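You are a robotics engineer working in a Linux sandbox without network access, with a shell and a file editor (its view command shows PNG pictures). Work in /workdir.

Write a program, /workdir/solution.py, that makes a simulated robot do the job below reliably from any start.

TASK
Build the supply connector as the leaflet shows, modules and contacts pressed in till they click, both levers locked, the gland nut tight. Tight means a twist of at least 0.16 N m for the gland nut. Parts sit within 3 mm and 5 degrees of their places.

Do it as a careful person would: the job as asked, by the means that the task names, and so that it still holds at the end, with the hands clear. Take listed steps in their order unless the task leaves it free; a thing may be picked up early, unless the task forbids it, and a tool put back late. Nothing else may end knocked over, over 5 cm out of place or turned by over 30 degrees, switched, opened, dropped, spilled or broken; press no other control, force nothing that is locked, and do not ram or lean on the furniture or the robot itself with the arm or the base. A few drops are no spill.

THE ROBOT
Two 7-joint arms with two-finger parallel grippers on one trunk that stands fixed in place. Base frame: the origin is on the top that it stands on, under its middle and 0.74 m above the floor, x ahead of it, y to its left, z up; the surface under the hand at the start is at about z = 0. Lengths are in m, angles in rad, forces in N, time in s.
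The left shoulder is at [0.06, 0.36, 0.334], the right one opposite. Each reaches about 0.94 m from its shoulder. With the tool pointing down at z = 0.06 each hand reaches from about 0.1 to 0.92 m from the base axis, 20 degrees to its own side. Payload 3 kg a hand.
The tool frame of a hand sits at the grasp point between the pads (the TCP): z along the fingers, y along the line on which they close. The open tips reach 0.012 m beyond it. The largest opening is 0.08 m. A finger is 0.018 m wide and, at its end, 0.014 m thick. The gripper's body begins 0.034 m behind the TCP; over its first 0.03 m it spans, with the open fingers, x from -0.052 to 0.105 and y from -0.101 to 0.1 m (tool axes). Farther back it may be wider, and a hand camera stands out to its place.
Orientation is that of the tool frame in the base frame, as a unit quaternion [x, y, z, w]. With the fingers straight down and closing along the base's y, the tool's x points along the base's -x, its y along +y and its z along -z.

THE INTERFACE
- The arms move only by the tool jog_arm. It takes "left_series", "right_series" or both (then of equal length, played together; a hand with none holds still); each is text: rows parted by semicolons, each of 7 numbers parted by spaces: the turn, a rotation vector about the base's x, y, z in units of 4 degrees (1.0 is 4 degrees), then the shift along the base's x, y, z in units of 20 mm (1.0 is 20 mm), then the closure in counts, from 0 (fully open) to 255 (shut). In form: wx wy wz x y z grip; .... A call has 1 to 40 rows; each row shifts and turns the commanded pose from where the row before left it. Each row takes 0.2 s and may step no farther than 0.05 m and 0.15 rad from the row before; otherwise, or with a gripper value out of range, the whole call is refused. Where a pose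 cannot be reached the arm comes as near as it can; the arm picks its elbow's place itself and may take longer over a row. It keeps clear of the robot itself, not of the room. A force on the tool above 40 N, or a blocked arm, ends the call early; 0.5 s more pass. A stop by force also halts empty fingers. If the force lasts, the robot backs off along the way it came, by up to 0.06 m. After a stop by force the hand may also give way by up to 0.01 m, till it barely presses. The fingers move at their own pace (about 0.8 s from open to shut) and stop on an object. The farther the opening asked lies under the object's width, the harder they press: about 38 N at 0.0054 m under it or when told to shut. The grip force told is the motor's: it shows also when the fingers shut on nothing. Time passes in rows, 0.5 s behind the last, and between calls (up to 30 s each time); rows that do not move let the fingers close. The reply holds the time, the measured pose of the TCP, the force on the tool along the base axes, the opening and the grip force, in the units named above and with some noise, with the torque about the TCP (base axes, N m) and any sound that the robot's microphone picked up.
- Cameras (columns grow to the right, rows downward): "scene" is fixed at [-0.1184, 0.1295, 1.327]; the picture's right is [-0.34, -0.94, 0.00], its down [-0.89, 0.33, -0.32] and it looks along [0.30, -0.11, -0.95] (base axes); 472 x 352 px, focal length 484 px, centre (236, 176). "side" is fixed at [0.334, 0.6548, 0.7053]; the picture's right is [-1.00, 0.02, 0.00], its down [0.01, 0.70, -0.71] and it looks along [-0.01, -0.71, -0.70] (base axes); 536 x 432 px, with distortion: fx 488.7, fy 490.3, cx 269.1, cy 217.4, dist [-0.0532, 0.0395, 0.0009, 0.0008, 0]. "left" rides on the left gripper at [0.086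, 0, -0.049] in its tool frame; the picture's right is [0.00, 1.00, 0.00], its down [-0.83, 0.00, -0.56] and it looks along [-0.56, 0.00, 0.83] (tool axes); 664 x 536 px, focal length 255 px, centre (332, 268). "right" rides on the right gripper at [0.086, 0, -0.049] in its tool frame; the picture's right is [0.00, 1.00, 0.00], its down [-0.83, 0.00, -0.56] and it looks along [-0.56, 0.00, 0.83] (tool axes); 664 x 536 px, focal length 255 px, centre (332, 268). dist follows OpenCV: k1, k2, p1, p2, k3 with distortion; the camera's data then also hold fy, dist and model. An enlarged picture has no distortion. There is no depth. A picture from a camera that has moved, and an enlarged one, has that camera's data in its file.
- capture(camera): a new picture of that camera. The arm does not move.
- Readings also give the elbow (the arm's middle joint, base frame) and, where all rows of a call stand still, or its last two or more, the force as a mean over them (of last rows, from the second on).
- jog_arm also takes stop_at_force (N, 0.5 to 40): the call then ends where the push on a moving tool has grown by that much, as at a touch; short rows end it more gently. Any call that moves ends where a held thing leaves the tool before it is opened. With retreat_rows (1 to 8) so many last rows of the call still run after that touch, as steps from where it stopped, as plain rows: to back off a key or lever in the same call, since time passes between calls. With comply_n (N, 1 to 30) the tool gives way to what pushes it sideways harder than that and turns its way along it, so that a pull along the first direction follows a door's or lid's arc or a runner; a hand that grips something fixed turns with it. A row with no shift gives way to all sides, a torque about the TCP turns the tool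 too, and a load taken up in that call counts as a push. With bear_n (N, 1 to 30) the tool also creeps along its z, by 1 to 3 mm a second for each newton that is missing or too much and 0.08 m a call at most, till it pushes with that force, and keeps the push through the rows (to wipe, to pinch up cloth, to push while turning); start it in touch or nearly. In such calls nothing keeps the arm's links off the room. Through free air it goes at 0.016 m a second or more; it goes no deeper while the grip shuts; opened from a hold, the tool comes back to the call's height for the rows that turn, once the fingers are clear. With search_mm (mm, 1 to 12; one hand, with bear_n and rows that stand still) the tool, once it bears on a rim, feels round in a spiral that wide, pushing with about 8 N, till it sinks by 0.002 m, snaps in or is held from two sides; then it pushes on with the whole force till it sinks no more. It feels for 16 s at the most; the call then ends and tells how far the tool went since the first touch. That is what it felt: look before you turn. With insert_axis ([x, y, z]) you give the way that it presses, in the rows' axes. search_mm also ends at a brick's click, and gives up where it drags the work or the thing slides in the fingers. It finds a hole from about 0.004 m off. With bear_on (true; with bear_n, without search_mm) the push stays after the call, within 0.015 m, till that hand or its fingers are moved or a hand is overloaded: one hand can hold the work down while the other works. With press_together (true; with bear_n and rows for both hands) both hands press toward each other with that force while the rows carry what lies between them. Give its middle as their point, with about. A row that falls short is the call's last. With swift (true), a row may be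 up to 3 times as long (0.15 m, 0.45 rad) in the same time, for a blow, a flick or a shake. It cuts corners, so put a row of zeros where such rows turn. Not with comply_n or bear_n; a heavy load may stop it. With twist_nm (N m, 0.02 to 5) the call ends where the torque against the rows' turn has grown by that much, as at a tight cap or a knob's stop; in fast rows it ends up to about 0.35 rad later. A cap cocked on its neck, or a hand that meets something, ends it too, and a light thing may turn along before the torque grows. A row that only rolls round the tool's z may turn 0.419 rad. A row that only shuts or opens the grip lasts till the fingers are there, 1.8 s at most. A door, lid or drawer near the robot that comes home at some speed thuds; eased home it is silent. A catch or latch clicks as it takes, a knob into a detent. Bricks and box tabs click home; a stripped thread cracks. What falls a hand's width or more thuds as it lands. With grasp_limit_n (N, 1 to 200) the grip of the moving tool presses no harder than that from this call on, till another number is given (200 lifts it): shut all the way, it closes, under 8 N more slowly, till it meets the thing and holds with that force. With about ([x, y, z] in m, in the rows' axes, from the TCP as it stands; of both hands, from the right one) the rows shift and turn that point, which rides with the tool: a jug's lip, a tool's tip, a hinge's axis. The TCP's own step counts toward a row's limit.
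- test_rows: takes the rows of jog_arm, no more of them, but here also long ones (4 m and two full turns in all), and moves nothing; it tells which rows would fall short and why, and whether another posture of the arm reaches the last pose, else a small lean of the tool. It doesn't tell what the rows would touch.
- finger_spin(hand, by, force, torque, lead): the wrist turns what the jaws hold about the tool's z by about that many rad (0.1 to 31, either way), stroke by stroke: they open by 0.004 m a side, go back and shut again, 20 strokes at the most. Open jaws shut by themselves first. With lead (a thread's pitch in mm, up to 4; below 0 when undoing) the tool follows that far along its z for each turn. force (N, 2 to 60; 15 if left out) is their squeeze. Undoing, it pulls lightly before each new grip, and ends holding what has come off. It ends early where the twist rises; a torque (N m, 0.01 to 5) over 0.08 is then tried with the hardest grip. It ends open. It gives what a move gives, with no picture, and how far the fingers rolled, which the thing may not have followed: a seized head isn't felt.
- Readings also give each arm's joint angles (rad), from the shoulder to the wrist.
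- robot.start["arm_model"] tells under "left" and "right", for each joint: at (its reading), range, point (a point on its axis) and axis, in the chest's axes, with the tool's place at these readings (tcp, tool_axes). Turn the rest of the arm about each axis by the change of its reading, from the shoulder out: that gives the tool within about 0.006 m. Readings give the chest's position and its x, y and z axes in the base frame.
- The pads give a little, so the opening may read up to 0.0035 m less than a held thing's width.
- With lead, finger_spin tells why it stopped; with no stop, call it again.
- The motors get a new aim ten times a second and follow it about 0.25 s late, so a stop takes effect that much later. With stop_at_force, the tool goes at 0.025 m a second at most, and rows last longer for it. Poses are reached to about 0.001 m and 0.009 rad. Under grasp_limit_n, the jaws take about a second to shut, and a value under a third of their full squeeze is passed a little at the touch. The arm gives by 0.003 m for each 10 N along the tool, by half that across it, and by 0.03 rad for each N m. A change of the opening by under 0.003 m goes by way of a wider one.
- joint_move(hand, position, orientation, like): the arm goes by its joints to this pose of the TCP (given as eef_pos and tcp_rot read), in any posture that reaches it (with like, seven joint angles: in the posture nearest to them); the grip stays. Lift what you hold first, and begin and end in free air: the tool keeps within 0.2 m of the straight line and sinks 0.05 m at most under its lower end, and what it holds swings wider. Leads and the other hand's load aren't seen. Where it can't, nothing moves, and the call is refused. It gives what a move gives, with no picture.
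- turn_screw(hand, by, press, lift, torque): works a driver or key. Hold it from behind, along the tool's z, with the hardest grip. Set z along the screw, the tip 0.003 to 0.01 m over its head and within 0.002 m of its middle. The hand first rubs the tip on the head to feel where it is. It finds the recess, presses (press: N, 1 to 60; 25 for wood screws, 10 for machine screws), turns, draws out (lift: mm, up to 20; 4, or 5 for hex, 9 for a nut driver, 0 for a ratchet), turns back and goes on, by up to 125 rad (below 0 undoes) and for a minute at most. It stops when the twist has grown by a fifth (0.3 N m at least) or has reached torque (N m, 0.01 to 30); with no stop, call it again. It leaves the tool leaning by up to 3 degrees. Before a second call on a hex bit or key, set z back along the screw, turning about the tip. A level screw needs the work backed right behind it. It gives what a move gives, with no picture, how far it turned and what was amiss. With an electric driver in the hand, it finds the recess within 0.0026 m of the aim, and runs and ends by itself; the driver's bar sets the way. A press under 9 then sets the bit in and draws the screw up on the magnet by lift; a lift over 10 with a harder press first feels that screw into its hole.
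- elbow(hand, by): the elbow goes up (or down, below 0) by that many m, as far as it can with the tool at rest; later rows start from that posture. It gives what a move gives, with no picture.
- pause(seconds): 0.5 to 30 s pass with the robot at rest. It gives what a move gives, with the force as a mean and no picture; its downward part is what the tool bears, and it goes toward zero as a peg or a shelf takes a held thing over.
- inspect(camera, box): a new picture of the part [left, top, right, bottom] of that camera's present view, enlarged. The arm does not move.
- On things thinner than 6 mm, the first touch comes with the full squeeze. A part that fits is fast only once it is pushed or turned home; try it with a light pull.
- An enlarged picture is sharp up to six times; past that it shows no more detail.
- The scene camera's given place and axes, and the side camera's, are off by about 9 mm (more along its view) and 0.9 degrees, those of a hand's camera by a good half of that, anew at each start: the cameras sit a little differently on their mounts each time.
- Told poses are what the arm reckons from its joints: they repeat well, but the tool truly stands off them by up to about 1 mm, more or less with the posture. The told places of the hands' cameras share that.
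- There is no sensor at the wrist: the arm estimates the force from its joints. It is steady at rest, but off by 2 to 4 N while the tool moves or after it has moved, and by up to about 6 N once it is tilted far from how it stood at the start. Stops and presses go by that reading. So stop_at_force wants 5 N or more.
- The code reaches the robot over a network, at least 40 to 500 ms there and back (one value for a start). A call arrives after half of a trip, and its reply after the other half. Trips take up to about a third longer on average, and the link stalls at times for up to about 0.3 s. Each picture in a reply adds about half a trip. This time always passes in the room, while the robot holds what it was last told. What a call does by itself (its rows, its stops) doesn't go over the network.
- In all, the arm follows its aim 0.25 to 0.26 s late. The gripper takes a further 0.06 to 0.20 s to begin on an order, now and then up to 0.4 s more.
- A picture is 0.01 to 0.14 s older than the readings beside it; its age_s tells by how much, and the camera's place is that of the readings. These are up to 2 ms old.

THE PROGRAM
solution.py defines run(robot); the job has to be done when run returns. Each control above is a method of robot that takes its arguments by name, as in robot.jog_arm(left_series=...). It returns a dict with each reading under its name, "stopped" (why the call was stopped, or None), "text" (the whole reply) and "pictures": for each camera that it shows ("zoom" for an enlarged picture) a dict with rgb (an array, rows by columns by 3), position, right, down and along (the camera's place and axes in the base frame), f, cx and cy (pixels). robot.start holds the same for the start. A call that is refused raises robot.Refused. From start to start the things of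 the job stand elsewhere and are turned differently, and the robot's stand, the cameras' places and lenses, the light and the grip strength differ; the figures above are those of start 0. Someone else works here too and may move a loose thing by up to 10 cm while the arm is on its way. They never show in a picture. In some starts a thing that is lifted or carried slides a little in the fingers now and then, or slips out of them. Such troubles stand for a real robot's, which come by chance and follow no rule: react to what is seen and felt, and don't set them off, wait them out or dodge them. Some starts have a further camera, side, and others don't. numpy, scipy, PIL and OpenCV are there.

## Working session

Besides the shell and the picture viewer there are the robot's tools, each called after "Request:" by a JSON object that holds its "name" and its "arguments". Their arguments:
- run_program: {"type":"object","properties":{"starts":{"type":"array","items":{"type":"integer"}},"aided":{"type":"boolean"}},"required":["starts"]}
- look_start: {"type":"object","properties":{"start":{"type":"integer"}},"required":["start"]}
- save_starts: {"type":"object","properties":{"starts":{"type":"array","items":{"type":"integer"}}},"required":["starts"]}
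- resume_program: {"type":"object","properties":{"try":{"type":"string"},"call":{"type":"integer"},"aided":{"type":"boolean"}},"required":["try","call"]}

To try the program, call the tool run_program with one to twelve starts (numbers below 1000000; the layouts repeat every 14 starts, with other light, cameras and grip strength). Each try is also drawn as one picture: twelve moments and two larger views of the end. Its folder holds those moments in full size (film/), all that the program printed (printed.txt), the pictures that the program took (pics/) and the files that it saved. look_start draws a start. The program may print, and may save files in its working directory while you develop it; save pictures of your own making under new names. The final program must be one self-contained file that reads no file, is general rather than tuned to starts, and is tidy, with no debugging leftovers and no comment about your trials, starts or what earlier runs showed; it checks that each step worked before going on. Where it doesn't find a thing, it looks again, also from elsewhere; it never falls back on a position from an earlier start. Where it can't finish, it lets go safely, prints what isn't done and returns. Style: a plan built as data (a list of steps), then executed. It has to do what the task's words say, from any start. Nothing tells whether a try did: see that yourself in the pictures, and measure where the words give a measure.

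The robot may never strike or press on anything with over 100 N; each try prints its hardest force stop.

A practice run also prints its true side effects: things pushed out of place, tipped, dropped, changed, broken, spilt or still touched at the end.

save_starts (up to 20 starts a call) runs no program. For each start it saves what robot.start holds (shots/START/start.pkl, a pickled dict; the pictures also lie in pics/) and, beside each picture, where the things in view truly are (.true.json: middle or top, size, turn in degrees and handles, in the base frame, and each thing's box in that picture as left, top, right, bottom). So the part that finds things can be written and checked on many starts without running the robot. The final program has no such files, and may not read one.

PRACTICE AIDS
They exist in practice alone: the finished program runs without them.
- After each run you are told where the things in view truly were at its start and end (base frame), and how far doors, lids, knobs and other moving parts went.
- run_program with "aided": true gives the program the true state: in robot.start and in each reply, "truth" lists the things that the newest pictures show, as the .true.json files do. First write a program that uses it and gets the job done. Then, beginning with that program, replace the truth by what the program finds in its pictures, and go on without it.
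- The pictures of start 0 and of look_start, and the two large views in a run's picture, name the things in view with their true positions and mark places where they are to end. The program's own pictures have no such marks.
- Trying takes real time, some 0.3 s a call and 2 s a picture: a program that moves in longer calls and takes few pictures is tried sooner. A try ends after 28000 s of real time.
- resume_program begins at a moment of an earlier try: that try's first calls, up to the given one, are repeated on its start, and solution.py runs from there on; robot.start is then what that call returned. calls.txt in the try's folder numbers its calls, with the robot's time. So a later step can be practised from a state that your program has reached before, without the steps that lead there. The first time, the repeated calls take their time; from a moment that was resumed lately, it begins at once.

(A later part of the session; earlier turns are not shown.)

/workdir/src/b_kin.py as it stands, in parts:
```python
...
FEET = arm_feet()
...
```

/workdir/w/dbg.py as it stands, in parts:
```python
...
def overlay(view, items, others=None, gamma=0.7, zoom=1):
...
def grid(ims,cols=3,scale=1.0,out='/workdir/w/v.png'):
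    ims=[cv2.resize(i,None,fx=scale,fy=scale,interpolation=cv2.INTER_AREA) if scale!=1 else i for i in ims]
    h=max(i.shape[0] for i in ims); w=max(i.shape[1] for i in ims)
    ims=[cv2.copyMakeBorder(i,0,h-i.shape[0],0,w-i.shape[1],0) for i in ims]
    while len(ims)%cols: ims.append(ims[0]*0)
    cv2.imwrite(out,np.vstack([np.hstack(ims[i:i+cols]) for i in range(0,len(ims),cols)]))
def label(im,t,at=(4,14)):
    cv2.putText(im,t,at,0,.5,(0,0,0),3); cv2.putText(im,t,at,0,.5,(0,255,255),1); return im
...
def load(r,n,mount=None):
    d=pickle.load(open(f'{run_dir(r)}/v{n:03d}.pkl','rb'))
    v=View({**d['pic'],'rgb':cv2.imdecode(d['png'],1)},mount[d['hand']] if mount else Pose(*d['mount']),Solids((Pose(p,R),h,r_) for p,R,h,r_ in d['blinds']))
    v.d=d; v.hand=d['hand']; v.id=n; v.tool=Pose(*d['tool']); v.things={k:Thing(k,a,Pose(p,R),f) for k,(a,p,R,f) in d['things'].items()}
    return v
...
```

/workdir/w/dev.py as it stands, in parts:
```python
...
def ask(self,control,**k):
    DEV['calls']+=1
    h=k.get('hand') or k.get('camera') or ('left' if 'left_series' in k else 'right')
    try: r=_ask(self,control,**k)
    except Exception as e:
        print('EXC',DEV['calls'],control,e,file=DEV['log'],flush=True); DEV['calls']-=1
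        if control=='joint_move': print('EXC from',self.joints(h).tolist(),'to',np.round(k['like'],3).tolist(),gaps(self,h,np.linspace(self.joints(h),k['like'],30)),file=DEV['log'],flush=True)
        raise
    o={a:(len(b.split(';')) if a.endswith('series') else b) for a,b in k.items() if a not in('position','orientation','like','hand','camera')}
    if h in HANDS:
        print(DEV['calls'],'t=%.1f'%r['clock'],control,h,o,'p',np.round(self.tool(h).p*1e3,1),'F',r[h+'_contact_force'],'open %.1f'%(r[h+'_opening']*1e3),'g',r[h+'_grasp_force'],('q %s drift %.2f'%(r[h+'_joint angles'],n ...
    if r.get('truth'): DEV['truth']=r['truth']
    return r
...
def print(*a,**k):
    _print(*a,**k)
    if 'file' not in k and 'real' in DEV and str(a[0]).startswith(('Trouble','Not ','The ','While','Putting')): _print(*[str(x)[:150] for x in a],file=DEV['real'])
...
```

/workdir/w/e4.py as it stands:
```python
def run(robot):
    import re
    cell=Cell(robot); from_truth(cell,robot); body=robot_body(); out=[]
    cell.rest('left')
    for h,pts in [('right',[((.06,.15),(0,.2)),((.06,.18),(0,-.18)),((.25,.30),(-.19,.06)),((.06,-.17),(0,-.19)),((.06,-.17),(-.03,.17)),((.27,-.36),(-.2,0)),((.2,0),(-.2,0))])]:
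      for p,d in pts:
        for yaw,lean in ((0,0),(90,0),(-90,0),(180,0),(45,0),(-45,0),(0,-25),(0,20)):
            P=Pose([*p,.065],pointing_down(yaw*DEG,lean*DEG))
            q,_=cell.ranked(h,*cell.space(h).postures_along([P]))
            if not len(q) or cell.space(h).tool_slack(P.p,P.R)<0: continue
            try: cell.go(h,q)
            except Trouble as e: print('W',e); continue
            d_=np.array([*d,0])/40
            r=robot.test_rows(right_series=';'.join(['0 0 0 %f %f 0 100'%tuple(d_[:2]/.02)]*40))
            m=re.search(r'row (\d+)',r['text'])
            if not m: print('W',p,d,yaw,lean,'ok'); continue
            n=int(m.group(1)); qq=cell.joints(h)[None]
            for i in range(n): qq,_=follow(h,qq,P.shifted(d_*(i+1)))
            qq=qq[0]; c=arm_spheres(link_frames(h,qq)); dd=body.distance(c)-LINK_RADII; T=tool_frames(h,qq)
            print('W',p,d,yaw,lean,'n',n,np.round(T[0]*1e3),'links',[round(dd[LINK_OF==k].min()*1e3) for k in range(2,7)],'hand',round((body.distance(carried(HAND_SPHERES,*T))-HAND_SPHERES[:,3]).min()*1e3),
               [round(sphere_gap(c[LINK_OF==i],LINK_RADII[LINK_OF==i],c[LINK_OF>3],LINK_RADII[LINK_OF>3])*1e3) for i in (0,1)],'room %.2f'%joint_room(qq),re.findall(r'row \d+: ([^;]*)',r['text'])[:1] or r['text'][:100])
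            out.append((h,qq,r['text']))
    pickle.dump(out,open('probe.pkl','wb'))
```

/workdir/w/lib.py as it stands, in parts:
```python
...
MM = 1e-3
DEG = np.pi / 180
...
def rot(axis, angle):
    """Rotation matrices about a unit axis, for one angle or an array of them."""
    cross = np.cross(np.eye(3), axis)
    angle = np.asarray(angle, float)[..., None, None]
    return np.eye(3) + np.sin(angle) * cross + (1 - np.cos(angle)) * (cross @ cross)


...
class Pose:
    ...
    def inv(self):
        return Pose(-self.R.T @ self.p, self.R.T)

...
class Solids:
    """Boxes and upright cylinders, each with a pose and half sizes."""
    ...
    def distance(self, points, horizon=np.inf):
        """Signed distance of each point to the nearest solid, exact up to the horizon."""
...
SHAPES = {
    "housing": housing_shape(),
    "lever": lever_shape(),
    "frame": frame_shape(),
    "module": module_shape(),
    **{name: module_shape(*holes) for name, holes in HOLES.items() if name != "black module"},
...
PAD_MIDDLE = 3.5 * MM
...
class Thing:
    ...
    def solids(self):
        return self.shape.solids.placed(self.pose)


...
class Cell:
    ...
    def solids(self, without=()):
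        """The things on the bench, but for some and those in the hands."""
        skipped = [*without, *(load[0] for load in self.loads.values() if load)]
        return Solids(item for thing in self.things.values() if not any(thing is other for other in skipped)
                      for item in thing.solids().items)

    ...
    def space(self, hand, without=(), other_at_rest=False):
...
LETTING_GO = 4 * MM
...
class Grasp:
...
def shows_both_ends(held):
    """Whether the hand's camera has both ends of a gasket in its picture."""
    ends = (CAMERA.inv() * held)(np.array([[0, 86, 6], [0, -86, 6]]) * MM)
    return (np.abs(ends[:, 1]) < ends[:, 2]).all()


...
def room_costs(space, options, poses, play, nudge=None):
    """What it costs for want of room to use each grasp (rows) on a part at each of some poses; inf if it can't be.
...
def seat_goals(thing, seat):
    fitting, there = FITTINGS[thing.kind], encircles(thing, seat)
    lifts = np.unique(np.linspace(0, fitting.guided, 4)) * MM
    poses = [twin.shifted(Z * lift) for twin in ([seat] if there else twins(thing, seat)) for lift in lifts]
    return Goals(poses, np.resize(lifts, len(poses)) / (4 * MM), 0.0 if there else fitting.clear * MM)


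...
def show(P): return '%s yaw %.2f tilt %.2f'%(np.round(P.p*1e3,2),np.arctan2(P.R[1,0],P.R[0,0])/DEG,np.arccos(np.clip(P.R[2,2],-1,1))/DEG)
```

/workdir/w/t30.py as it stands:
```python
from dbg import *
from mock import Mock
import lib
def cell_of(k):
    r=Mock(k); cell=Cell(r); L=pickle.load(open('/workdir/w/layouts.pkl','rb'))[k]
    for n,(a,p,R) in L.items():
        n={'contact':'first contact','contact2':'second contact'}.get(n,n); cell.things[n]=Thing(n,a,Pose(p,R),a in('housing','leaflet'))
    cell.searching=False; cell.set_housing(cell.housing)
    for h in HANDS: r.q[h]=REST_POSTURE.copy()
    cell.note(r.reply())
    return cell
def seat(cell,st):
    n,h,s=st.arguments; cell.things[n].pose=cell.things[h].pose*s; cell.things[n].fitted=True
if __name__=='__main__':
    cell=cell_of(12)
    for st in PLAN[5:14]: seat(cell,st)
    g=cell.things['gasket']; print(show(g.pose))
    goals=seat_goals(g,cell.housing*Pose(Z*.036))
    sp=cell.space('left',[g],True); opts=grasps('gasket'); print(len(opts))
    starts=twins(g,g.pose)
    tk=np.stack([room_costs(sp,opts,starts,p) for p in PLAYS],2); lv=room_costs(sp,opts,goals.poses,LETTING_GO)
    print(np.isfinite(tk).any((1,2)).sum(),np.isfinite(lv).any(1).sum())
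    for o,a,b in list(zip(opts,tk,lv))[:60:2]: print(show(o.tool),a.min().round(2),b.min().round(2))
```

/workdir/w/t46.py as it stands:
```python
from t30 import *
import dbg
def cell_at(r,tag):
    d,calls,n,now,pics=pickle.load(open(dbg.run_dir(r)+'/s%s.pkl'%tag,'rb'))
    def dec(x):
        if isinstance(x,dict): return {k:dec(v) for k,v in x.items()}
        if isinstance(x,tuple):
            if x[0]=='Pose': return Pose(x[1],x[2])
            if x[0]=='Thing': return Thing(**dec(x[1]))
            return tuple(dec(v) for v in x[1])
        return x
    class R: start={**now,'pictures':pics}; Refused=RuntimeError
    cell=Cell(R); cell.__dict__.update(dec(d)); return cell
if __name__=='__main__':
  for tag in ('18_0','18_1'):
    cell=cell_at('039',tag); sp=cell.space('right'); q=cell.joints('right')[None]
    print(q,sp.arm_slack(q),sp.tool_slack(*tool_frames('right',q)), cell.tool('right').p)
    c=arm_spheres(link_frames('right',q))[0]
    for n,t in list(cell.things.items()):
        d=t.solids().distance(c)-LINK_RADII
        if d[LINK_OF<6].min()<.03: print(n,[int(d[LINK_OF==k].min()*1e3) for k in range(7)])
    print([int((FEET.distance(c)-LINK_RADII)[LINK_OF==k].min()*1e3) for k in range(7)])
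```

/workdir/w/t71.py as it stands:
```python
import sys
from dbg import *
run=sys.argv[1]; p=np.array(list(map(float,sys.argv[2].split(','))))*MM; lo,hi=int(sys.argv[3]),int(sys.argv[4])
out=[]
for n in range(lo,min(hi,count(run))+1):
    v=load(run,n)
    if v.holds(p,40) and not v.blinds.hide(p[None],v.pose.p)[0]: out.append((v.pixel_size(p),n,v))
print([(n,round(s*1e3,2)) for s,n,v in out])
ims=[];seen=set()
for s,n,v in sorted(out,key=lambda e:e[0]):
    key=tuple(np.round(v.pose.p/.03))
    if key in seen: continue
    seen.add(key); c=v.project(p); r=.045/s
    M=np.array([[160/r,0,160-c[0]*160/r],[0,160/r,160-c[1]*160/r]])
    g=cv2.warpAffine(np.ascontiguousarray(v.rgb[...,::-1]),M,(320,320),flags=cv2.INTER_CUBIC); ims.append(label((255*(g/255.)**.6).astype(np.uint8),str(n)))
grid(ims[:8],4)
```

```bash
cd /workdir/w && sed -n '/^FEET/,/^STAND/p' ../src/b_kin.py; grep -n "FEET\b" ../src/b_kin.py | head -3; python - <<'E'
from t46 import *
import pickle
L=pickle.load(open('layouts.pkl','rb'))
for k in sorted(L):
    a,p,R=L[k]['gasket']; P=Pose(p,R); s=SHAPES['gasket']
    pts=P(np.concatenate([np.linspace(a,b,40) for a,b in s.edges]))
    print(k,show(P),[round(float(FEET.distance(pts+Z*h).min()*1e3),1) for h in (0,.02,.04,.06,.1,.14)])
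for p,y in (([172.78,-478.98,10],22.2),([176.06,-486.05,10],21.9),([178.37,-488.24,10],21.2)):
    pts=Pose(np.array(p)*MM,rot(Z,y*DEG))(np.concatenate([np.linspace(a,b,40) for a,b in s.edges]))
    print([round(float(FEET.distance(pts+Z*h).min()*1e3),1) for h in (0,.02,.04,.06,.1,.14)])
E
python t71.py 048_start88 140,-403,20 10 157
```

```text
FEET = arm_feet()
COLUMNS = post(70, (50, 330), (60, 360)) + post(70, (50, 330), (60, -360))     # the robot keeps its hands off these
STAND = (post(48, (0, 90)) + block((-110, 69), 26, (84, 108))
140:FEET = arm_feet()
0 [ 216. -255.   10.] yaw -5.00 tilt 0.00 [53.1, 53.1, 53.1, 54.0, 63.1, 63.3]
1 [ 218. -478.   10.] yaw 12.00 tilt 0.00 [51.1, 51.1, 51.1, 52.1, 61.1, 61.3]
2 [ 277. -366.   10.] yaw -6.00 tilt 0.00 [117.8, 117.8, 117.8, 118.3, 127.8, 127.9]
3 [ 205. -441.   10.] yaw 16.00 tilt 0.00 [25.4, 25.4, 25.4, 27.3, 35.4, 35.8]
4 [ 172. -479.   10.] yaw 22.00 tilt 0.00 [6.6, 6.6, 6.6, 12.0, 16.6, 17.3]
5 [ 206. -450.   10.] yaw -12.00 tilt 0.00 [62.9, 62.9, 62.9, 63.7, 72.9, 73.1]
6 [ 161. -481.   10.] yaw -8.00 tilt 0.00 [21.4, 21.4, 21.4, 23.6, 31.4, 31.8]
7 [ 327. -340.   10.] yaw -20.00 tilt 0.00 [147.3, 147.3, 147.3, 147.6, 155.5, 157.4]
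8 [ 269. -274.   10.] yaw 5.00 tilt 0.00 [117.1, 117.1, 117.1, 117.5, 127.1, 127.2]
9 [ 250. -309.   10.] yaw -4.00 tilt 0.00 [87.4, 87.4, 87.4, 88.0, 97.4, 97.5]
10 [ 221. -240.   10.] yaw -13.00 tilt 0.00 [53.7, 53.7, 53.7, 54.6, 63.7, 63.9]
11 [ 221. -352.   10.] yaw 4.00 tilt 0.00 [62.6, 62.6, 62.6, 63.4, 72.6, 72.7]
12 [ 197. -343.   10.] yaw -3.00 tilt 0.00 [37.3, 37.3, 37.3, 38.6, 47.3, 47.6]
13 [ 192. -285.   10.] yaw 23.00 tilt 0.00 [52.2, 52.2, 52.2, 53.2, 62.2, 62.4]
[7.1, 7.1, 7.1, 12.3, 17.1, 17.8]
[14.5, 14.5, 14.5, 17.6, 24.5, 25.0]
[17.7, 17.7, 17.7, 20.3, 27.7, 28.2]
[(14, np.float64(0.64)), (19, np.float64(1.24)), (20, np.float64(0.6)), (21, np.float64(0.73)), (26, np.float64(0.58)), (29, np.float64(0.87)), (30, np.float64(0.82)), (33, np.float64(1.49)), (40, np.float64(0.7)), (97, np.float64(0.42)), (99, np.float64(0.41)), (100, np.float64(0.99)), (101, np.float64(0.4)), (102, np.float64(1.07)), (126, np.float64(0.54)), (127, np.float64(0.68)), (128, np.float64(0.57)), (129, np.float64(0.61)), (130, np.float64(0.68)), (132, np.float64(0.53)), (133, np.float64(0.68)), (134, np.float64(0.57)), (135, np.float64(0.61)), (136, np.float64(0.68)), (138, np.float64(0.52)), (139, np.float64(0.68)), (140, np.float64(0.57)), (141, np.float64(0.6)), (142, np.float64(0.68)), (144, np.float64(0.53)), (145, np.float64(0.59)), (146, np.float64(0.57)), (147, np.float64(0.59)), (148, np.float64(0.68)), (150, np.float64(0.45)), (151, np.float64(0.59)), (152, np.float64(0.55)), (153, np.float64(0.68)), (154, np.float64(0.69)), (156, np.float64(0.45)), (157, np.float64(0.84))]
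```

View /workdir/w/v.png

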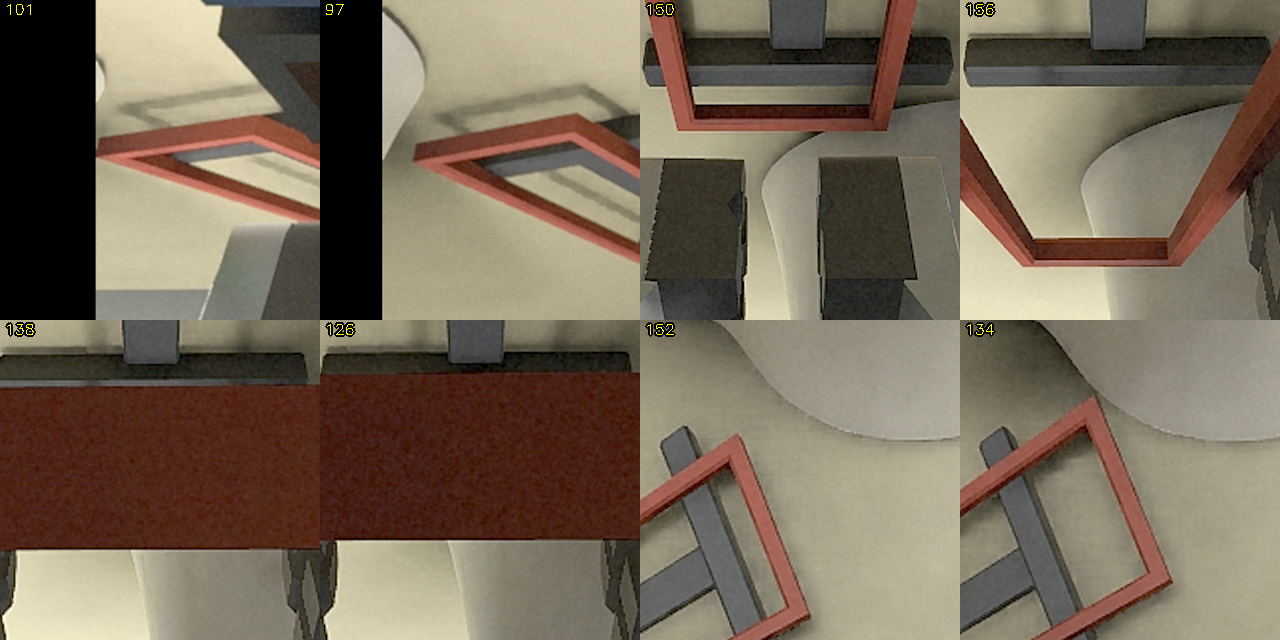

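```bash
cd /workdir/w && sed -n '/^def finger_spheres/,/^def arm_feet/p' ../src/b_kin.py; python - <<'E'
from t46 import *
cell=cell_at('048_start88','14_0')
th=cell.things['gasket']; seat=cell.housing*Pose(Z*.036)
sp=cell.space('right',[th],other_at_rest=True)
goals=seat_goals(th,seat)
print([show(p) for p in goals.poses[:8]])
for z in (5,6.5,8,9.5):
  print('z',z)
  for lean in (0,15,30):
    row=[]
    for y in range(-30,31,5):
        along=rot(X,lean*DEG)@-Z
        tool=Pose(np.array([0,y,z])*MM-along*PAD_MIDDLE,np.c_[np.cross(X,along),X,along])
        best=None
        for T in (tool,tool*Pose(R=rot(Z,np.pi))):
            g=Grasp(T,.0572)
            c=room_costs(sp,[g],goals.poses,LETTING_GO)[0]
            ok=[round((p.p[2]-seat.p[2])*1e3) for p,cc in zip(goals.poses,c) if np.isfinite(cc)]
            row.append('%s%s'%(min(ok) if ok else '-','' if shows_both_ends(T.inv()) else '*'))
    print('  lean',lean,' '.join('%s/%s'%(a,b) for a,b in zip(row[::2],row[1::2])))
E
```

```text
def finger_spheres(opening):
    one = FINGER_SPHERES + [0, opening / 2, 0, 0]
    return np.r_[one, one * [1, -1, 1, 1]]


def carried(spheres, p, R):
    """Centres of spheres that ride on frames p (..., 3), R (..., 3, 3)."""
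    return p[..., None, :] + spheres[:, :3] @ np.swapaxes(R, -1, -2)


def arm_spheres(frames):
    """Centres (..., n, 3) of the spheres round an arm's links and, roughly, its hand."""
    return np.concatenate([carried(spheres, p, R) for spheres, (p, R) in zip(LINK_SPHERES, frames)], -2)


def arm_feet():
['[ 255.13 -179.94   36.  ] yaw -0.04 tilt 0.00', '[ 255.13 -179.94   38.33] yaw -0.04 tilt 0.00', '[ 255.13 -179.94   40.67] yaw -0.04 tilt 0.00', '[ 255.13 -179.94   43.  ] yaw -0.04 tilt 0.00', '[ 255.13 -179.94   36.  ] yaw 179.96 tilt 0.00', '[ 255.13 -179.94   38.33] yaw 179.96 tilt 0.00', '[ 255.13 -179.94   40.67] yaw 179.96 tilt 0.00', '[ 255.13 -179.94   43.  ] yaw 179.96 tilt 0.00']
z 5
  lean 0 5*/- 5*/- 5*/- -*/- -*/- -/- -/- -/- -/-* -/-* -/5* -/5* -/5*
  lean 15 -*/- -*/- -*/- -/- -/- -*/- -*/- -*/- -*/-* -*/-* -*/-* -*/-* -*/-*
  lean 30 -*/- -*/- -*/- -*/- -*/- -*/- -*/- -*/- -*/- -*/-* -*/-* -*/-* -*/-*
z 6.5
  lean 0 2*/- 2*/- 2*/- -*/- -/- -/- -/- -/- -/- -/-* -/2* -/2* -/2*
  lean 15 7*/7 7*/7 7*/7 7/7 -/7 -/- -*/- -*/- -*/-* -*/-* -*/-* -*/-* -*/-*
  lean 30 -*/- -*/- -*/- -*/- -*/- -*/- -*/- -*/- -*/- -*/-* -*/-* -*/-* -*/-*
z 8
  lean 0 2*/- 2*/- 2*/- -*/- -/- -/- -/- -/- -/- -/-* -/2* -/2* -/2*
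  lean 15 5*/5 5*/5 5*/5 5/5 7/5 -/- -/- -*/- -*/-* -*/-* -*/-* -*/-* -*/-*
  lean 30 -/- -*/- -*/- -*/- -*/- -*/- -*/- -*/- -*/- -*/-* -*/-* -*/-* -*/-*
z 9.5
  lean 0 0*/- 0*/- 0*/- -*/- -/- -/- -/- -/- -/- -/-* -/0* -/0* -/0*
  lean 15 5*/5 5*/5 5/5 5/5 7/5 7/7 -/- -*/- -*/-* -*/-* -*/-* -*/-* -*/-*
  lean 30 -/- -*/- -*/- -*/- -*/- -*/- -*/- -*/- -*/- -*/-* -*/-* -*/-* -*/-*
```

```bash
cd /workdir && awk '/===== the second contact in the black module 0/,/===== the gasket/' runs/048_start93/calls.log | grep -v "view\|inspect\|STATE\|joint_move.*drift [0-9.]* $\|pick.*None" | cut -c1-250 | grep -v "^$" | sed 's/right_series/rs/; s/left_series/ls/; s/np.float64//' | awk '!/jog_arm/ || /stopped|reach|bear/' | head -90
```

```text
===== the second contact in the black module 0 step 13 cpu 109 rss 552
pick second contact ('right', '[  0.   -10.47  30.47] yaw -90.00 tilt 135.00', 79, (10.2), Nudge(skew=-0.29670597283903605, offset=0.026000000000000002, leeway=0.0))
loose second contact [ 147.14 -318.72    6.31] yaw -88.90 tilt 90.00 moved [-0.3  0.3  1.2] 0.55 53
gripped 9.0 [-0.0297 -0.4664 -0.1879]
held second contact moved [-6.  -1.1 -5.6] [  0.2 -27.9  -0.1] 0.39 48
held second contact moved [-0.2  0.1 -3.1] [ 0.2 12.8 -0.1] 0.42 46
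339 t=562.8 jog_arm right {'rs': 9, 'stop_at_force': 6} p [ 347.2 -466.4   39.9] F [-2.9, 1.9, 1.1] open 9.3 g 37.9  stopped in row 3 (right hand): the force on the tool changed by as much as was asked; the commanded pose now lies on the ro
340 t=564.2 pause right {'seconds': 0.8} p [ 347.2 -466.4   39.9] F [-2.8, 2.2, 0.7] open 9.3 g 38.1  
pick second contact ('right', '[ 0.   0.  31.5] yaw -90.00 tilt 180.00', 27, (2.5), Nudge(skew=0.0, offset=0.0, leeway=0.0))
loose second contact [ 343.64 -465.17    0.39] yaw 45.12 tilt 0.00 moved [3.6 4.5 0.4] 0.07 56
Trouble with the second contact in the black module: the second contact is not where it was
===== the second contact in the black module 1 step 13 cpu 128 rss 552
  cand contact [ 348.79 -461.5     5.5 ] yaw -40.57 tilt 90.00 0.71
    examined 3 level [ 349.08 -461.59    5.91] yaw -40.44 tilt 90.00 0.57 askew [ 349.08 -461.58    5.9 ] yaw -40.44 tilt 89.99 0.57 158
FOUND second contact [ 349.08 -461.59    5.91] yaw -40.44 tilt 90.00 0.57 False
pick second contact ('right', '[ 0.   9.5 28. ] yaw -90.00 tilt 90.00', 27, (9.4), Nudge(skew=0.0, offset=0.0, leeway=0.0))
loose second contact [ 349.43 -460.85    5.  ] yaw -40.74 tilt 90.00 moved [ 0.3  0.7 -0.9] 0.56 58
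gripped 9.3 [-0.0583  0.1638  0.1991]
held second contact moved [-5.7  0.4  3.2] [-0.  -3.5 -0.5] 0.48 48
held second contact moved [-0.  -0.1  0. ] [0.  0.  0.2] 0.48 50
pick second contact ('right', '[ 0.    9.38 28.91] yaw -90.00 tilt 105.00', 27, (8.8), Nudge(skew=0.0, offset=0.0, leeway=0.0))
loose second contact [ 350.71 -473.83    5.2 ] yaw -120.73 tilt 90.00 moved [-4.5  4.7 -0.3] 0.66 56
Trouble with the second contact in the black module: the second contact has shifted
399 t=673.4 jog_arm right {'rs': 5} p [ 318.2 -456.9  108. ] F [-0.3, 2.2, -1.2] open 27.3 g 0.0  right hand out of reach, approached as far as the arm can: row 4 (row 4: joint 5 at its end (1 is at the shoulder); short by 0.009 m and 0.0 r
===== the second contact in the black module 2 step 13 cpu 144 rss 552
pick second contact ('right', '[ 0.   -9.38 28.91] yaw -90.00 tilt 105.00', 27, (9.4), Nudge(skew=0.0, offset=0.0, leeway=0.0))
loose second contact [ 350.92 -473.54    4.63] yaw 60.61 tilt 90.00 moved [ 0.2  0.3 -0.6] 0.46 52
407 t=691.2 jog_arm right {'rs': 10, 'stop_at_force': 8} p [ 325.5 -459.    14.3] F [0.6, 0.6, -0.2] open 27.3 g 0.1  stopped in row 10 (right hand): the force on the tool changed by as much as was asked; the commanded pose now lies on the 
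gripped 9.6 [-0.235   0.3554  0.2849]
held second contact moved [ 0.7 -0.1 -0.7] [ 0.   1.4 -0.3] 0.47 47
held second contact moved [-0.1  0.   0.1] [-0. -0. -0.] 0.51 44
414 t=699.6 jog_arm right {'rs': 9, 'stop_at_force': 6} p [ 329.7 -463.8   14.6] F [0.6, 1.3, 1.1] open 9.6 g 38.3  stopped in row 9 (right hand): the force on the tool changed by as much as was asked; the commanded pose now lies on the row
415 t=701.0 pause right {'seconds': 0.8} p [ 329.8 -463.8   14.6] F [0.6, 1.1, 1.3] open 9.6 g 38.1  
pick second contact ('right', '[ 0.   -9.38 28.91] yaw -90.00 tilt 105.00', 27, (9.1), Nudge(skew=0.0, offset=0.0, leeway=0.0))
loose second contact [ 354.22 -479.27    5.41] yaw 57.34 tilt 90.00 moved [-1.  -0.8 -0.1] 0.40 52
gripped 9.3 [ 0.0132 -0.4278  0.4066]
held second contact moved [-1.1  0.5  2.3] [-0.1 -7.   0.1] 0.42 43
held second contact moved [ 2.7  0.1 -3.1] [ 0.1  3.3 -0.2] 0.57 39
429 t=723.5 jog_arm right {'rs': 9, 'stop_at_force': 6} p [ 327.9 -469.2   15.5] F [0.7, 2.6, 1.8] open 9.3 g 38.0  stopped in row 9 (right hand): the force on the tool changed by as much as was asked; the commanded pose now lies on the row
430 t=724.9 pause right {'seconds': 0.8} p [ 327.7 -469.3   15.5] F [0.5, 2.7, 1.5] open 9.3 g 37.5  
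pick second contact ('right', '[  0.   -11.03  33.75] yaw -90.00 tilt 120.00', 27, (12.8), Nudge(skew=0.0, offset=0.0, leeway=0.0))
434 t=735.0 joint_move right {} p [ 301.8 -468.1   64. ] F [0.2, 1.7, -1.3] open 27.3 g 0.1 q [0.175, 0.012, -0.546, 2.946, 2.501, 0.319, 0.284] drift 0.36 stops so far: 1 | stopped (right hand): the arm was blocked (arm near the robot's body); the c
Trouble with the second contact in the black module: the right arm was stopped: stopped (right hand): the arm was blocked (arm near the robot's body); the commanded pose is now the measured one
===== the second contact in the black module 3 step 13 cpu 158 rss 552
pick second contact ('right', '[  0.   -11.03  33.75] yaw -90.00 tilt 120.00', 27, (13.2), Nudge(skew=0.0, offset=0.0, leeway=0.0))
437 t=743.6 joint_move right {} p [ 352.6 -474.8  158.1] F [1.1, 1.3, 0.0] open 27.3 g 0.0 q [0.058, -0.328, -0.353, 2.913, 2.398, 0.07, 0.658] drift 0.03 stops so far: 1
438 t=745.1 joint_move right {} p [ 296.3 -469.4   64. ] F [1.0, 0.9, -0.5] open 27.3 g 0.1 q [-0.126, -0.007, -0.295, 2.976, 2.539, 0.372, 0.201] drift 0.05 stops so far: 1
loose second contact [ 358.12 -469.78    6.48] yaw 89.89 tilt 90.00 moved [ 0.5 -0.1  1. ] 0.71 50
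gripped 9.3 [-0.0664  0.0119 -0.1091]
held second contact moved [-0.9  0.2  1.2] [ 0.3 -3.  -0.5] 0.58 47
445 t=757.2 joint_move right {} p [ 410.6 -376.2  108. ] F [-0.5, 2.9, -0.8] open 9.3 g 37.6 q [0.056, -0.045, -0.023, 2.861, 1.236, 0.272, -0.634] drift 0.09 stops so far: 1
446 t=760.5 joint_move right {} p [ 435.3 -192.3  151.9] F [-0.7, 0.9, -0.7] open 9.3 g 37.2 q [0.096, -0.094, 0.328, 2.81, -0.115, 0.232, -1.485] drift 0.02 stops so far: 1
447 t=763.3 joint_move right {} p [312.5 -44.8 196.3] F [-0.4, 0.5, -0.4] open 9.3 g 37.8 q [0.443, -0.267, 0.576, 2.78, -0.974, 0.522, -2.573] drift 0.03 stops so far: 1
448 t=766.7 joint_move right {} p [237.2 -25.7 142.1] F [0.6, 2.8, -0.6] open 9.3 g 37.5 q [0.597, -0.129, 0.674, 2.887, -2.199, 0.698, -3.41] drift 0.06 stops so far: 1
held second contact moved [-2.3  0.1  1.2] [ 0.2  0.4 -0.3] 0.64 46
host black module [254.44 -18.57  43.83] yaw 0.47 tilt 0.00 moved [-0.5  0.8  0.8] 0.65 76
held second contact moved [-0.3  0.   0.2] [ 0.  -0.4  0. ] 0.54 46
host black module [253.75 -19.25  43.44] yaw -0.07 tilt 0.00 moved [-1.2  0.2  0.4] 0.68 48
455 t=772.3 jog_arm right {'rs': 14, 'stop_at_force': 10} p [235.  -26.1 112.8] F [0.7, 2.7, 1.9] open 9.3 g 38.1  stops so far: 1 | stopped in row 5 (right hand): the force on the tool changed by as much as was asked; the commanded pose no
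456 t=773.8 pause right {'seconds': 0.8} p [234.1 -27.1 112.9] F [1.5, 3.2, -0.1] open 9.3 g 38.0  stops so far: 1
in [-0.2 -0.4 16.6] [ 1.5  3.2 -0.1] lift -0.0
457 t=790.8 jog_arm right {'rs': 4, 'bear_n': 12, 'search_mm': 4, 'insert_axis': [0.0, 0.0, -1.0]} p [231.8 -29.5 111. ] F [2.9, 3.4, 11.2] open 9.3 g 38.0  the right tool went since the first touch: [-0.002, -0.0026, -0.0018] | stops so fa
search [-2.5 -2.8 14.7] [ 2.9  3.4 11.2] ]
right_elbow: [0.0891, -0.2771, 0.6489]
right joints allow a turn about the tool's z of: [5.411, -0.175]
the right tool went since the first touch: [-0.002, -0.0026, -0.0018]
chest position: [0.0, 0.0001, 0.3341]
chest axes: [[1.0, 0.0, 0.0001], [0.0, 1.0, 0.0], [-0.0001, 0.0, 1.0]]
stops so far: 1
held second contact moved [-0.1  0.3 -1.8] [-0.4  6.4  0.7] 0.51 43
host black module [253.23 -21.1   43.55] yaw 0.25 tilt 0.00 moved [-1.7 -1.7  0.6] 0.53 43
held second contact moved [-0.1  0.  -0.1] [-0.1 -1.2  0.3] 0.50 43
host black module [253.15 -21.2   43.5 ] yaw 0.21 tilt 0.00 moved [-1.8 -1.8  0.5] 0.61 32
469 t=803.3 jog_arm right {'rs': 15, 'stop_at_force': 10} p [233.9 -28.1 110.3] F [0.6, 2.0, 1.3] open 9.3 g 38.1  stops so far: 1 | stopped in row 5 (right hand): the force on the tool changed by as much as was asked; the commanded pose no
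470 t=804.7 pause right {'seconds': 0.8} p [234.2 -29.3 110.5] F [0.6, 2.1, 0.0] open 9.3 g 38.1  stops so far: 1
in [ 0.2 -0.7 16.5] [0.6 2.1 0. ] lift -0.0
471 t=821.9 jog_arm right {'rs': 4, 'bear_n': 12, 'search_mm': 4, 'insert_axis': [0.0, 0.0, -1.0]} p [238.8 -28.2 108. ] F [0.7, 3.0, 4.3] open 9.3 g 38.4  the right tool went since the first touch: [0.0049, 0.0009, -0.0025] | stops so far:
search [ 4.8  0.4 14. ] [0.7 3.  4.3] 1, -3.341]
right_elbow: [0.103, -0.2659, 0.6439]
right joints allow a turn about the tool's z of: [5.411, -0.175]
the right tool went since the first touch: [0.0049, 0.0009, -0.0025]
chest position: [0.0, 0.0001, 0.3341]
chest axes: [[1.0, 0.0, 0.0], [0.0, 1.0, 0.0], [0.0, 0.0, 1.0]]
stops so far: 1
Trouble with the second contact in the black module: the second contact does not go in
474 t=827.5 joint_move right {} p [ 418.8 -170.4  166.3] F [0.6, 1.8, -2.8] open 9.3 g 38.6 q [0.339, -0.14, 0.26, 2.81, -2.058, 0.597, -2.442] drift 0.08 stops so far: 1
475 t=830.0 joint_move right {} p [ 416.  -336.3  115.6] F [1.3, 1.1, 1.2] open 9.3 g 38.3 q [0.14, -0.045, 0.056, 2.826, -1.459, 0.607, -1.449] drift 0.03 stops so far: 1
476 t=832.2 joint_move right {} p [ 346.7 -458.9   74.1] F [-0.7, 3.2, 1.1] open 9.3 g 38.5 q [-0.061, 0.052, -0.147, 2.838, -0.878, 0.609, -0.445] drift 0.02 stops so far: 1
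held second contact moved [ 0.9 -0.3 -2.4] [-0.   5.4  0. ] 0.65 43
479 t=836.6 jog_arm right {'rs': 9, 'stop_at_force': 6} p [ 346.  -459.9   17.8] F [0.8, 2.7, 0.9] open 9.3 g 38.1  stops so far: 1 | stopped in row 9 (right hand): the force on the tool changed by as much as was asked; the commanded pose n
```

```bash
cd /workdir && awk '/===== the second contact in the black module 4/,/===== the gasket/' runs/048_start93/calls.log | grep "^pick\|^held\|^loose\|^in \|^push\|^host\|^gripped\|^Trou\|^=====" | grep -v None | cut -c1-150 | sed 's/np.float64//'; awk '/===== the second contact in the black module 0/,/===== the gasket/' runs/048_start93/calls.log | grep -B1 "^held" | grep view | tr -d ' \n' ; cd w; cat > t72.py <<'E'
from dbg import *
import sys
r=sys.argv[1]; ims=[]
for n in map(int,sys.argv[2:]):
    v=load(r,n); name,p,R=v.d['load']; th=v.things[name]
    others=sum((t.solids() for k,t in v.things.items() if k!=name),Solids())
    ims.append(label(overlay(v,[(th.shape,v.tool*Pose(p,R))],others),'%d %s'%(n,(p*1e3).round(1))))
grid(ims,4,.6)
E
```

```text
===== the second contact in the black module 4 step 13 cpu 166 rss 552
pick second contact ('right', '[ 0.   10.68 34.25] yaw 90.00 tilt 130.00', 27, (12.2), Nudge(skew=0.0, offset=0.0, leeway=0.0))
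loose second contact [ 330.78 -485.35    6.24] yaw 149.55 tilt 90.00 moved [-0.4 -0.4  0.7] 0.46 54
gripped 9.3 [-0.6431 -0.172  -0.5232]
held second contact moved [-0.9  0.4  0.5] [ 0.5  0.9 -0.6] 0.63 46
held second contact moved [-1.9  0.2  1.1] [-0.  -3.2  0. ] 0.63 43
host black module [256.01 -21.44  43.56] yaw -1.23 tilt 0.00 moved [ 1.1 -2.   0.6] 0.48 80
held second contact moved [ 0.4 -0.  -0.2] [-0.1  0.6  0.1] 0.58 43
host black module [253.76 -19.27  43.54] yaw 0.62 tilt 0.00 moved [-1.1  0.1  0.5] 0.38 76
held second contact moved [-0.1  0.   0.1] [-0.1 -0.2  0.1] 0.57 43
host black module [254.42 -19.95  43.6 ] yaw -0.23 tilt 0.00 moved [-0.5 -0.5  0.6] 0.55 88
in [-0.2 -0.1 15.8] [0.  1.9 0.1] lift -0.0
push 25 [ 4.1 -0.1 -1. ] [-0.5  0.8 -0.9] 1
===== the gasket on the housing 0 step 14 cpu 169 rss 552
view101view102view112view113view116view117view119view120view122view123view125view127view129view131view133view134view136view138
```

```bash
cd /workdir/w && python t72.py 048_start93 101 102 112 113 116 117 122 123 125 127 129 131
```

```text
(no output)
```

View /workdir/w/v.png

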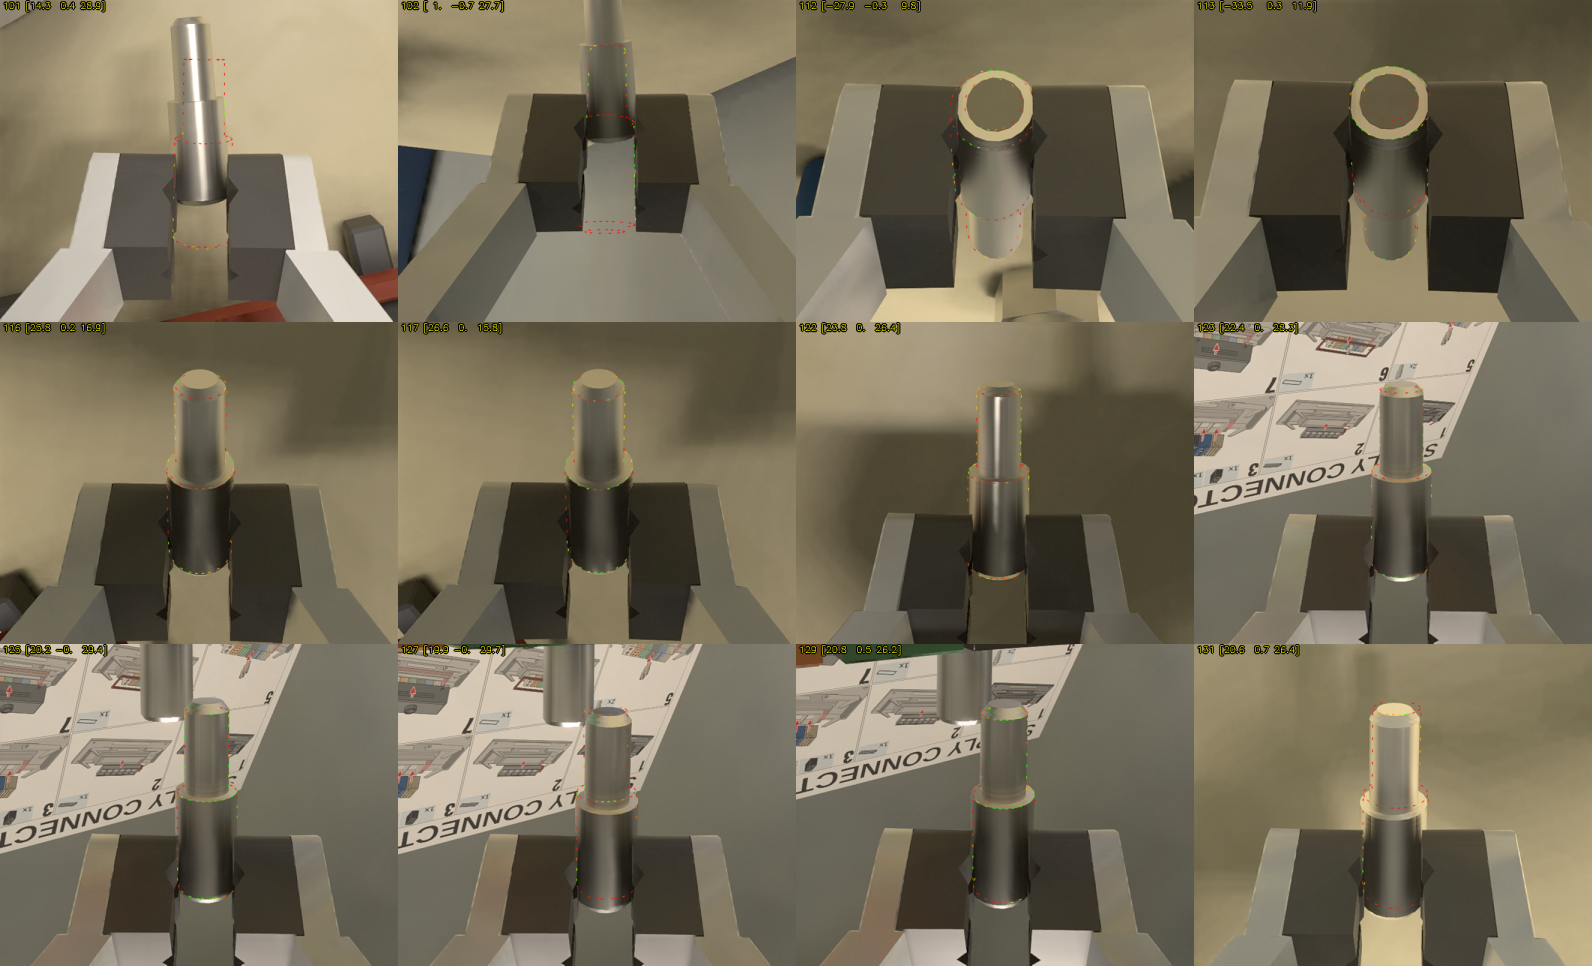

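```bash
cd /workdir/w && cat > t73.py <<'E'
import re,glob,sys,numpy as np
num=lambda s:np.array(list(map(float,s.split())))
big=[]
for f in sorted(glob.glob('/workdir/runs/0[4-9]*/calls.log')):
    if f.split('/')[3][:3]<sys.argv[1]: continue
    cur=None
    for l in open(f):
        m=re.match(r"pick (.*?) \('(\w+)', '(.*?)'",l)
        if m: cur=dict(name=m[1],tilt=m[3].split()[-1],held=[],ins=[],loose=None)
        m=re.match(r'loose .* moved \[(.*?)\] (\S+)',l)
        if m and cur: cur['loose']=num(m[1])
        m=re.match(r'held (.*) moved \[(.*?)\] \[(.*?)\] (\S+)',l)
        if m and cur:
            d,a=num(m[2]),num(m[3]); cur['held'].append(np.r_[d[0],d[2],a[1]])
            if 'contact' not in m[1] and 'gasket' not in m[1] and (np.linalg.norm(d)>2.5 or abs(a[1])>4): big.append((f.split('/')[3],m[1],len(cur['held']),d,a[1],m[4]))
        m=re.match(r'(in|search|push \d+) \[(.*?)\]',l)
        if m and cur:
            cur['ins'].append(m[1][0]+str(num(m[2])))
            if 'contact' in cur['name'] and m[1].startswith('push') and cur['held']:
                print(f.split('/')[3][:3]+f.split('/')[3][9:],cur['tilt'],'lz',cur['loose'][2],'first',cur['held'][0],'sum',np.sum(cur['held'],0).round(1),' '.join(cur['ins']).replace('  ',' ')); cur=None
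for b in big: print(*b)
E
python t73.py 040
```

```text
04056 180.00 lz 0.1 first [ 1.2 -1.3 -1.9] sum [ 0.7  0.1 -1.6] i[-0.1 0.  4.5] p[ 0.2 1.2 -3.9]
04056 180.00 lz 1.3 first [-0.2  0.1 -0.7] sum [ 0.3 -0.3 -1.5] i[-0.3 -0.8 6.2] p[-0.2 -0.8 -3. ]
04171 145.00 lz 0.1 first [-0.2 -0.1 -1.8] sum [-0.2 -0.1 -2.2] i[-0.5 -0.3 4.6] p[ 0.4 -2.9 -0.6]
04171 180.00 lz 0.3 first [ 0.6 -0.8 -0.3] sum [ 1.  -1.1 -0.5] i[-0.9 -0.5 6.9] p[-0.2 -0.3 0.1]
04176 165.00 lz 0.1 first [ 0.  -0.5 -0.3] sum [ 0.4 -0.8 -0.7] i[-0.6 -0.3 4.4] p[-0.5 -1.9 -0. ]
04176 180.00 lz 0.4 first [ 0.8 -0.5 -0.3] sum [ 2.3 -1.7 -1.6] i[-0.4 -0.3 7.1] p[ 0.6 -0.6 -1.1]
04177 180.00 lz 0.3 first [-2.6  0.9  1.8] sum [ 1.1 -1.7 -2. ] i[ 0.4 -0.8 5.9] p[ 2. -2. -1.5]
04177 140.00 lz 0.2 first [ 0.7 -0.2  2.6] sum [-0.3  0.2 -2.4] i[ 0.2 -0.4 3.4] p[-0.1 0.4 -1. ]
04180 180.00 lz 0.8 first [-3.9  2.5  6.7] sum [ 0.3 -0.2 -0.6] i[-0.3 -0.7 3.8] p[ 0.6 -0.4 -2.4]
04180 180.00 lz 0.8 first [ 0.5 -1.3 -0.6] sum [ 1.6 -2.2 -1.5] i[ 0.4 -0.5 7.9] p[ 0.2 -1. -0.8]
04182 180.00 lz -0.5 first [ 1.6 -1.4 -0.6] sum [ 2.2 -1.6 -2.6] i[ 0.1 -0.1 15.7] s[-0.3 0.1 2. ] p[-0.1 0.2 -0.2]
04182 180.00 lz 0.8 first [-3.4  2.1  8.9] sum [ 2.  -1.1 -1.5] i[-0.2 -0.6 14.5] s[-3.3 -0.1 0.1] p[-2.8 -0.6 -1.9]
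04183 180.00 lz 1.5 first [ 2.4 -2.3 -1.6] sum [ 2.6 -2.4 -1.9] i[ 0. -0.4 6.3] p[ 0. -0.7 0.1]
04183 165.00 lz 0.8 first [ 1.2 -1.2 -2.3] sum [ 0.8 -0.8 -1.8] i[-0.  0.2 4.8] p[ 0.8 -0.2 -0.5]
04887 180.00 lz 0.3 first [ 1.2 -0.5 -0.6] sum [ 1.4 -0.6 -0.8] i[-0.1 0.6 4.2] p[ 0.3 0.5 -2.1]
04887 180.00 lz -0.2 first [ 1.2 -1.  -0.5] sum [ 1.2 -1.  -0.5] i[-0.4 0.3 5.6] p[-0.6 -0.2 -1.1]
04888 165.00 lz 0.6 first [-0.2 -1.5 -0.5] sum [-0.3 -1.3 -0.6] i[ 0.4 -0.7 6.1] p[ 0.6 -2.1 -2. ]
04888 180.00 lz 0.7 first [-0.8 -0.9 -0.3] sum [ 0.2 -1.7 -1.1] i[-0.4 -0.6 6.8] p[ 0.1 -0.9 -1.2]
04889 165.00 lz 0.1 first [ 0.2 -0.5 -1.4] sum [ 0.5 -0.6 -1.4] i[-0.4 -0.3 4.7] p[ 0.1 -0.5 -0.1]
04889 180.00 lz 0.5 first [ 0.9 -0.6 -0.1] sum [ 1.5 -1.2 -0.8] i[-0.5 -0.4 15.6] s[-1.8 -0.3 1.5] p[-1.7 -0.6 1.4]
04893 165.00 lz -0.7 first [ 0.5 -1.7 -0.5] sum [ 0.4 -1.6 -0.4] i[ 0.7 -0.1 5.3] p[ 1.3 -0.9 -1.3]
04893 130.00 lz 0.7 first [-0.9  0.5  0.9] sum [-2.5  1.5 -1.9] i[-0.2 -0.1 15.8] s[ 3.9 -0.9 4.8] p[ 4.1 -0.1 -1. ]
040_start56 orange module 3 [-1.1  0.  -0.2] -4.7 0.68
040_start57 white module 3 [4.6 0.4 4.9] 29.3 0.59
040_start57 white module 4 [-2.9 -0.2  1.7] 0.1 0.55
040_start57 white module 5 [ 2.7  0.3 -1.5] -0.1 0.55
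040_start65 white module 4 [ 8.3 -0.6  3.6] 33.1 0.65
040_start65 white module 5 [-4.7  1.1  3.1] -0.3 0.62
040_start68 green module 3 [ 4.3 -0.1  6.3] 33.0 0.62
040_start68 green module 4 [-2.3  0.2  1.5] 0.1 0.50
041_start76 beige module 2 [ 0.7 -0.  -0.4] -5.9 0.80
041_start77 hood 2 [-0.9 -1.4  2.3] -0.4 0.42
041_start82 white module 2 [-1.1  0.   2.4] -1.8 0.57
048_start88 beige module 1 [-2.1  1.  -1. ] -0.7 0.63
048_start88 blue module 1 [-1.5  1.  -1.8] -0.8 0.63
048_start88 green module 1 [ 3.  -0.7 -1.6] 1.7 0.44
048_start88 green module 2 [-5.5 -1.3  3.1] -2.9 0.51
048_start88 white module 1 [-2.3  0.2 -1.1] -0.7 0.56
```

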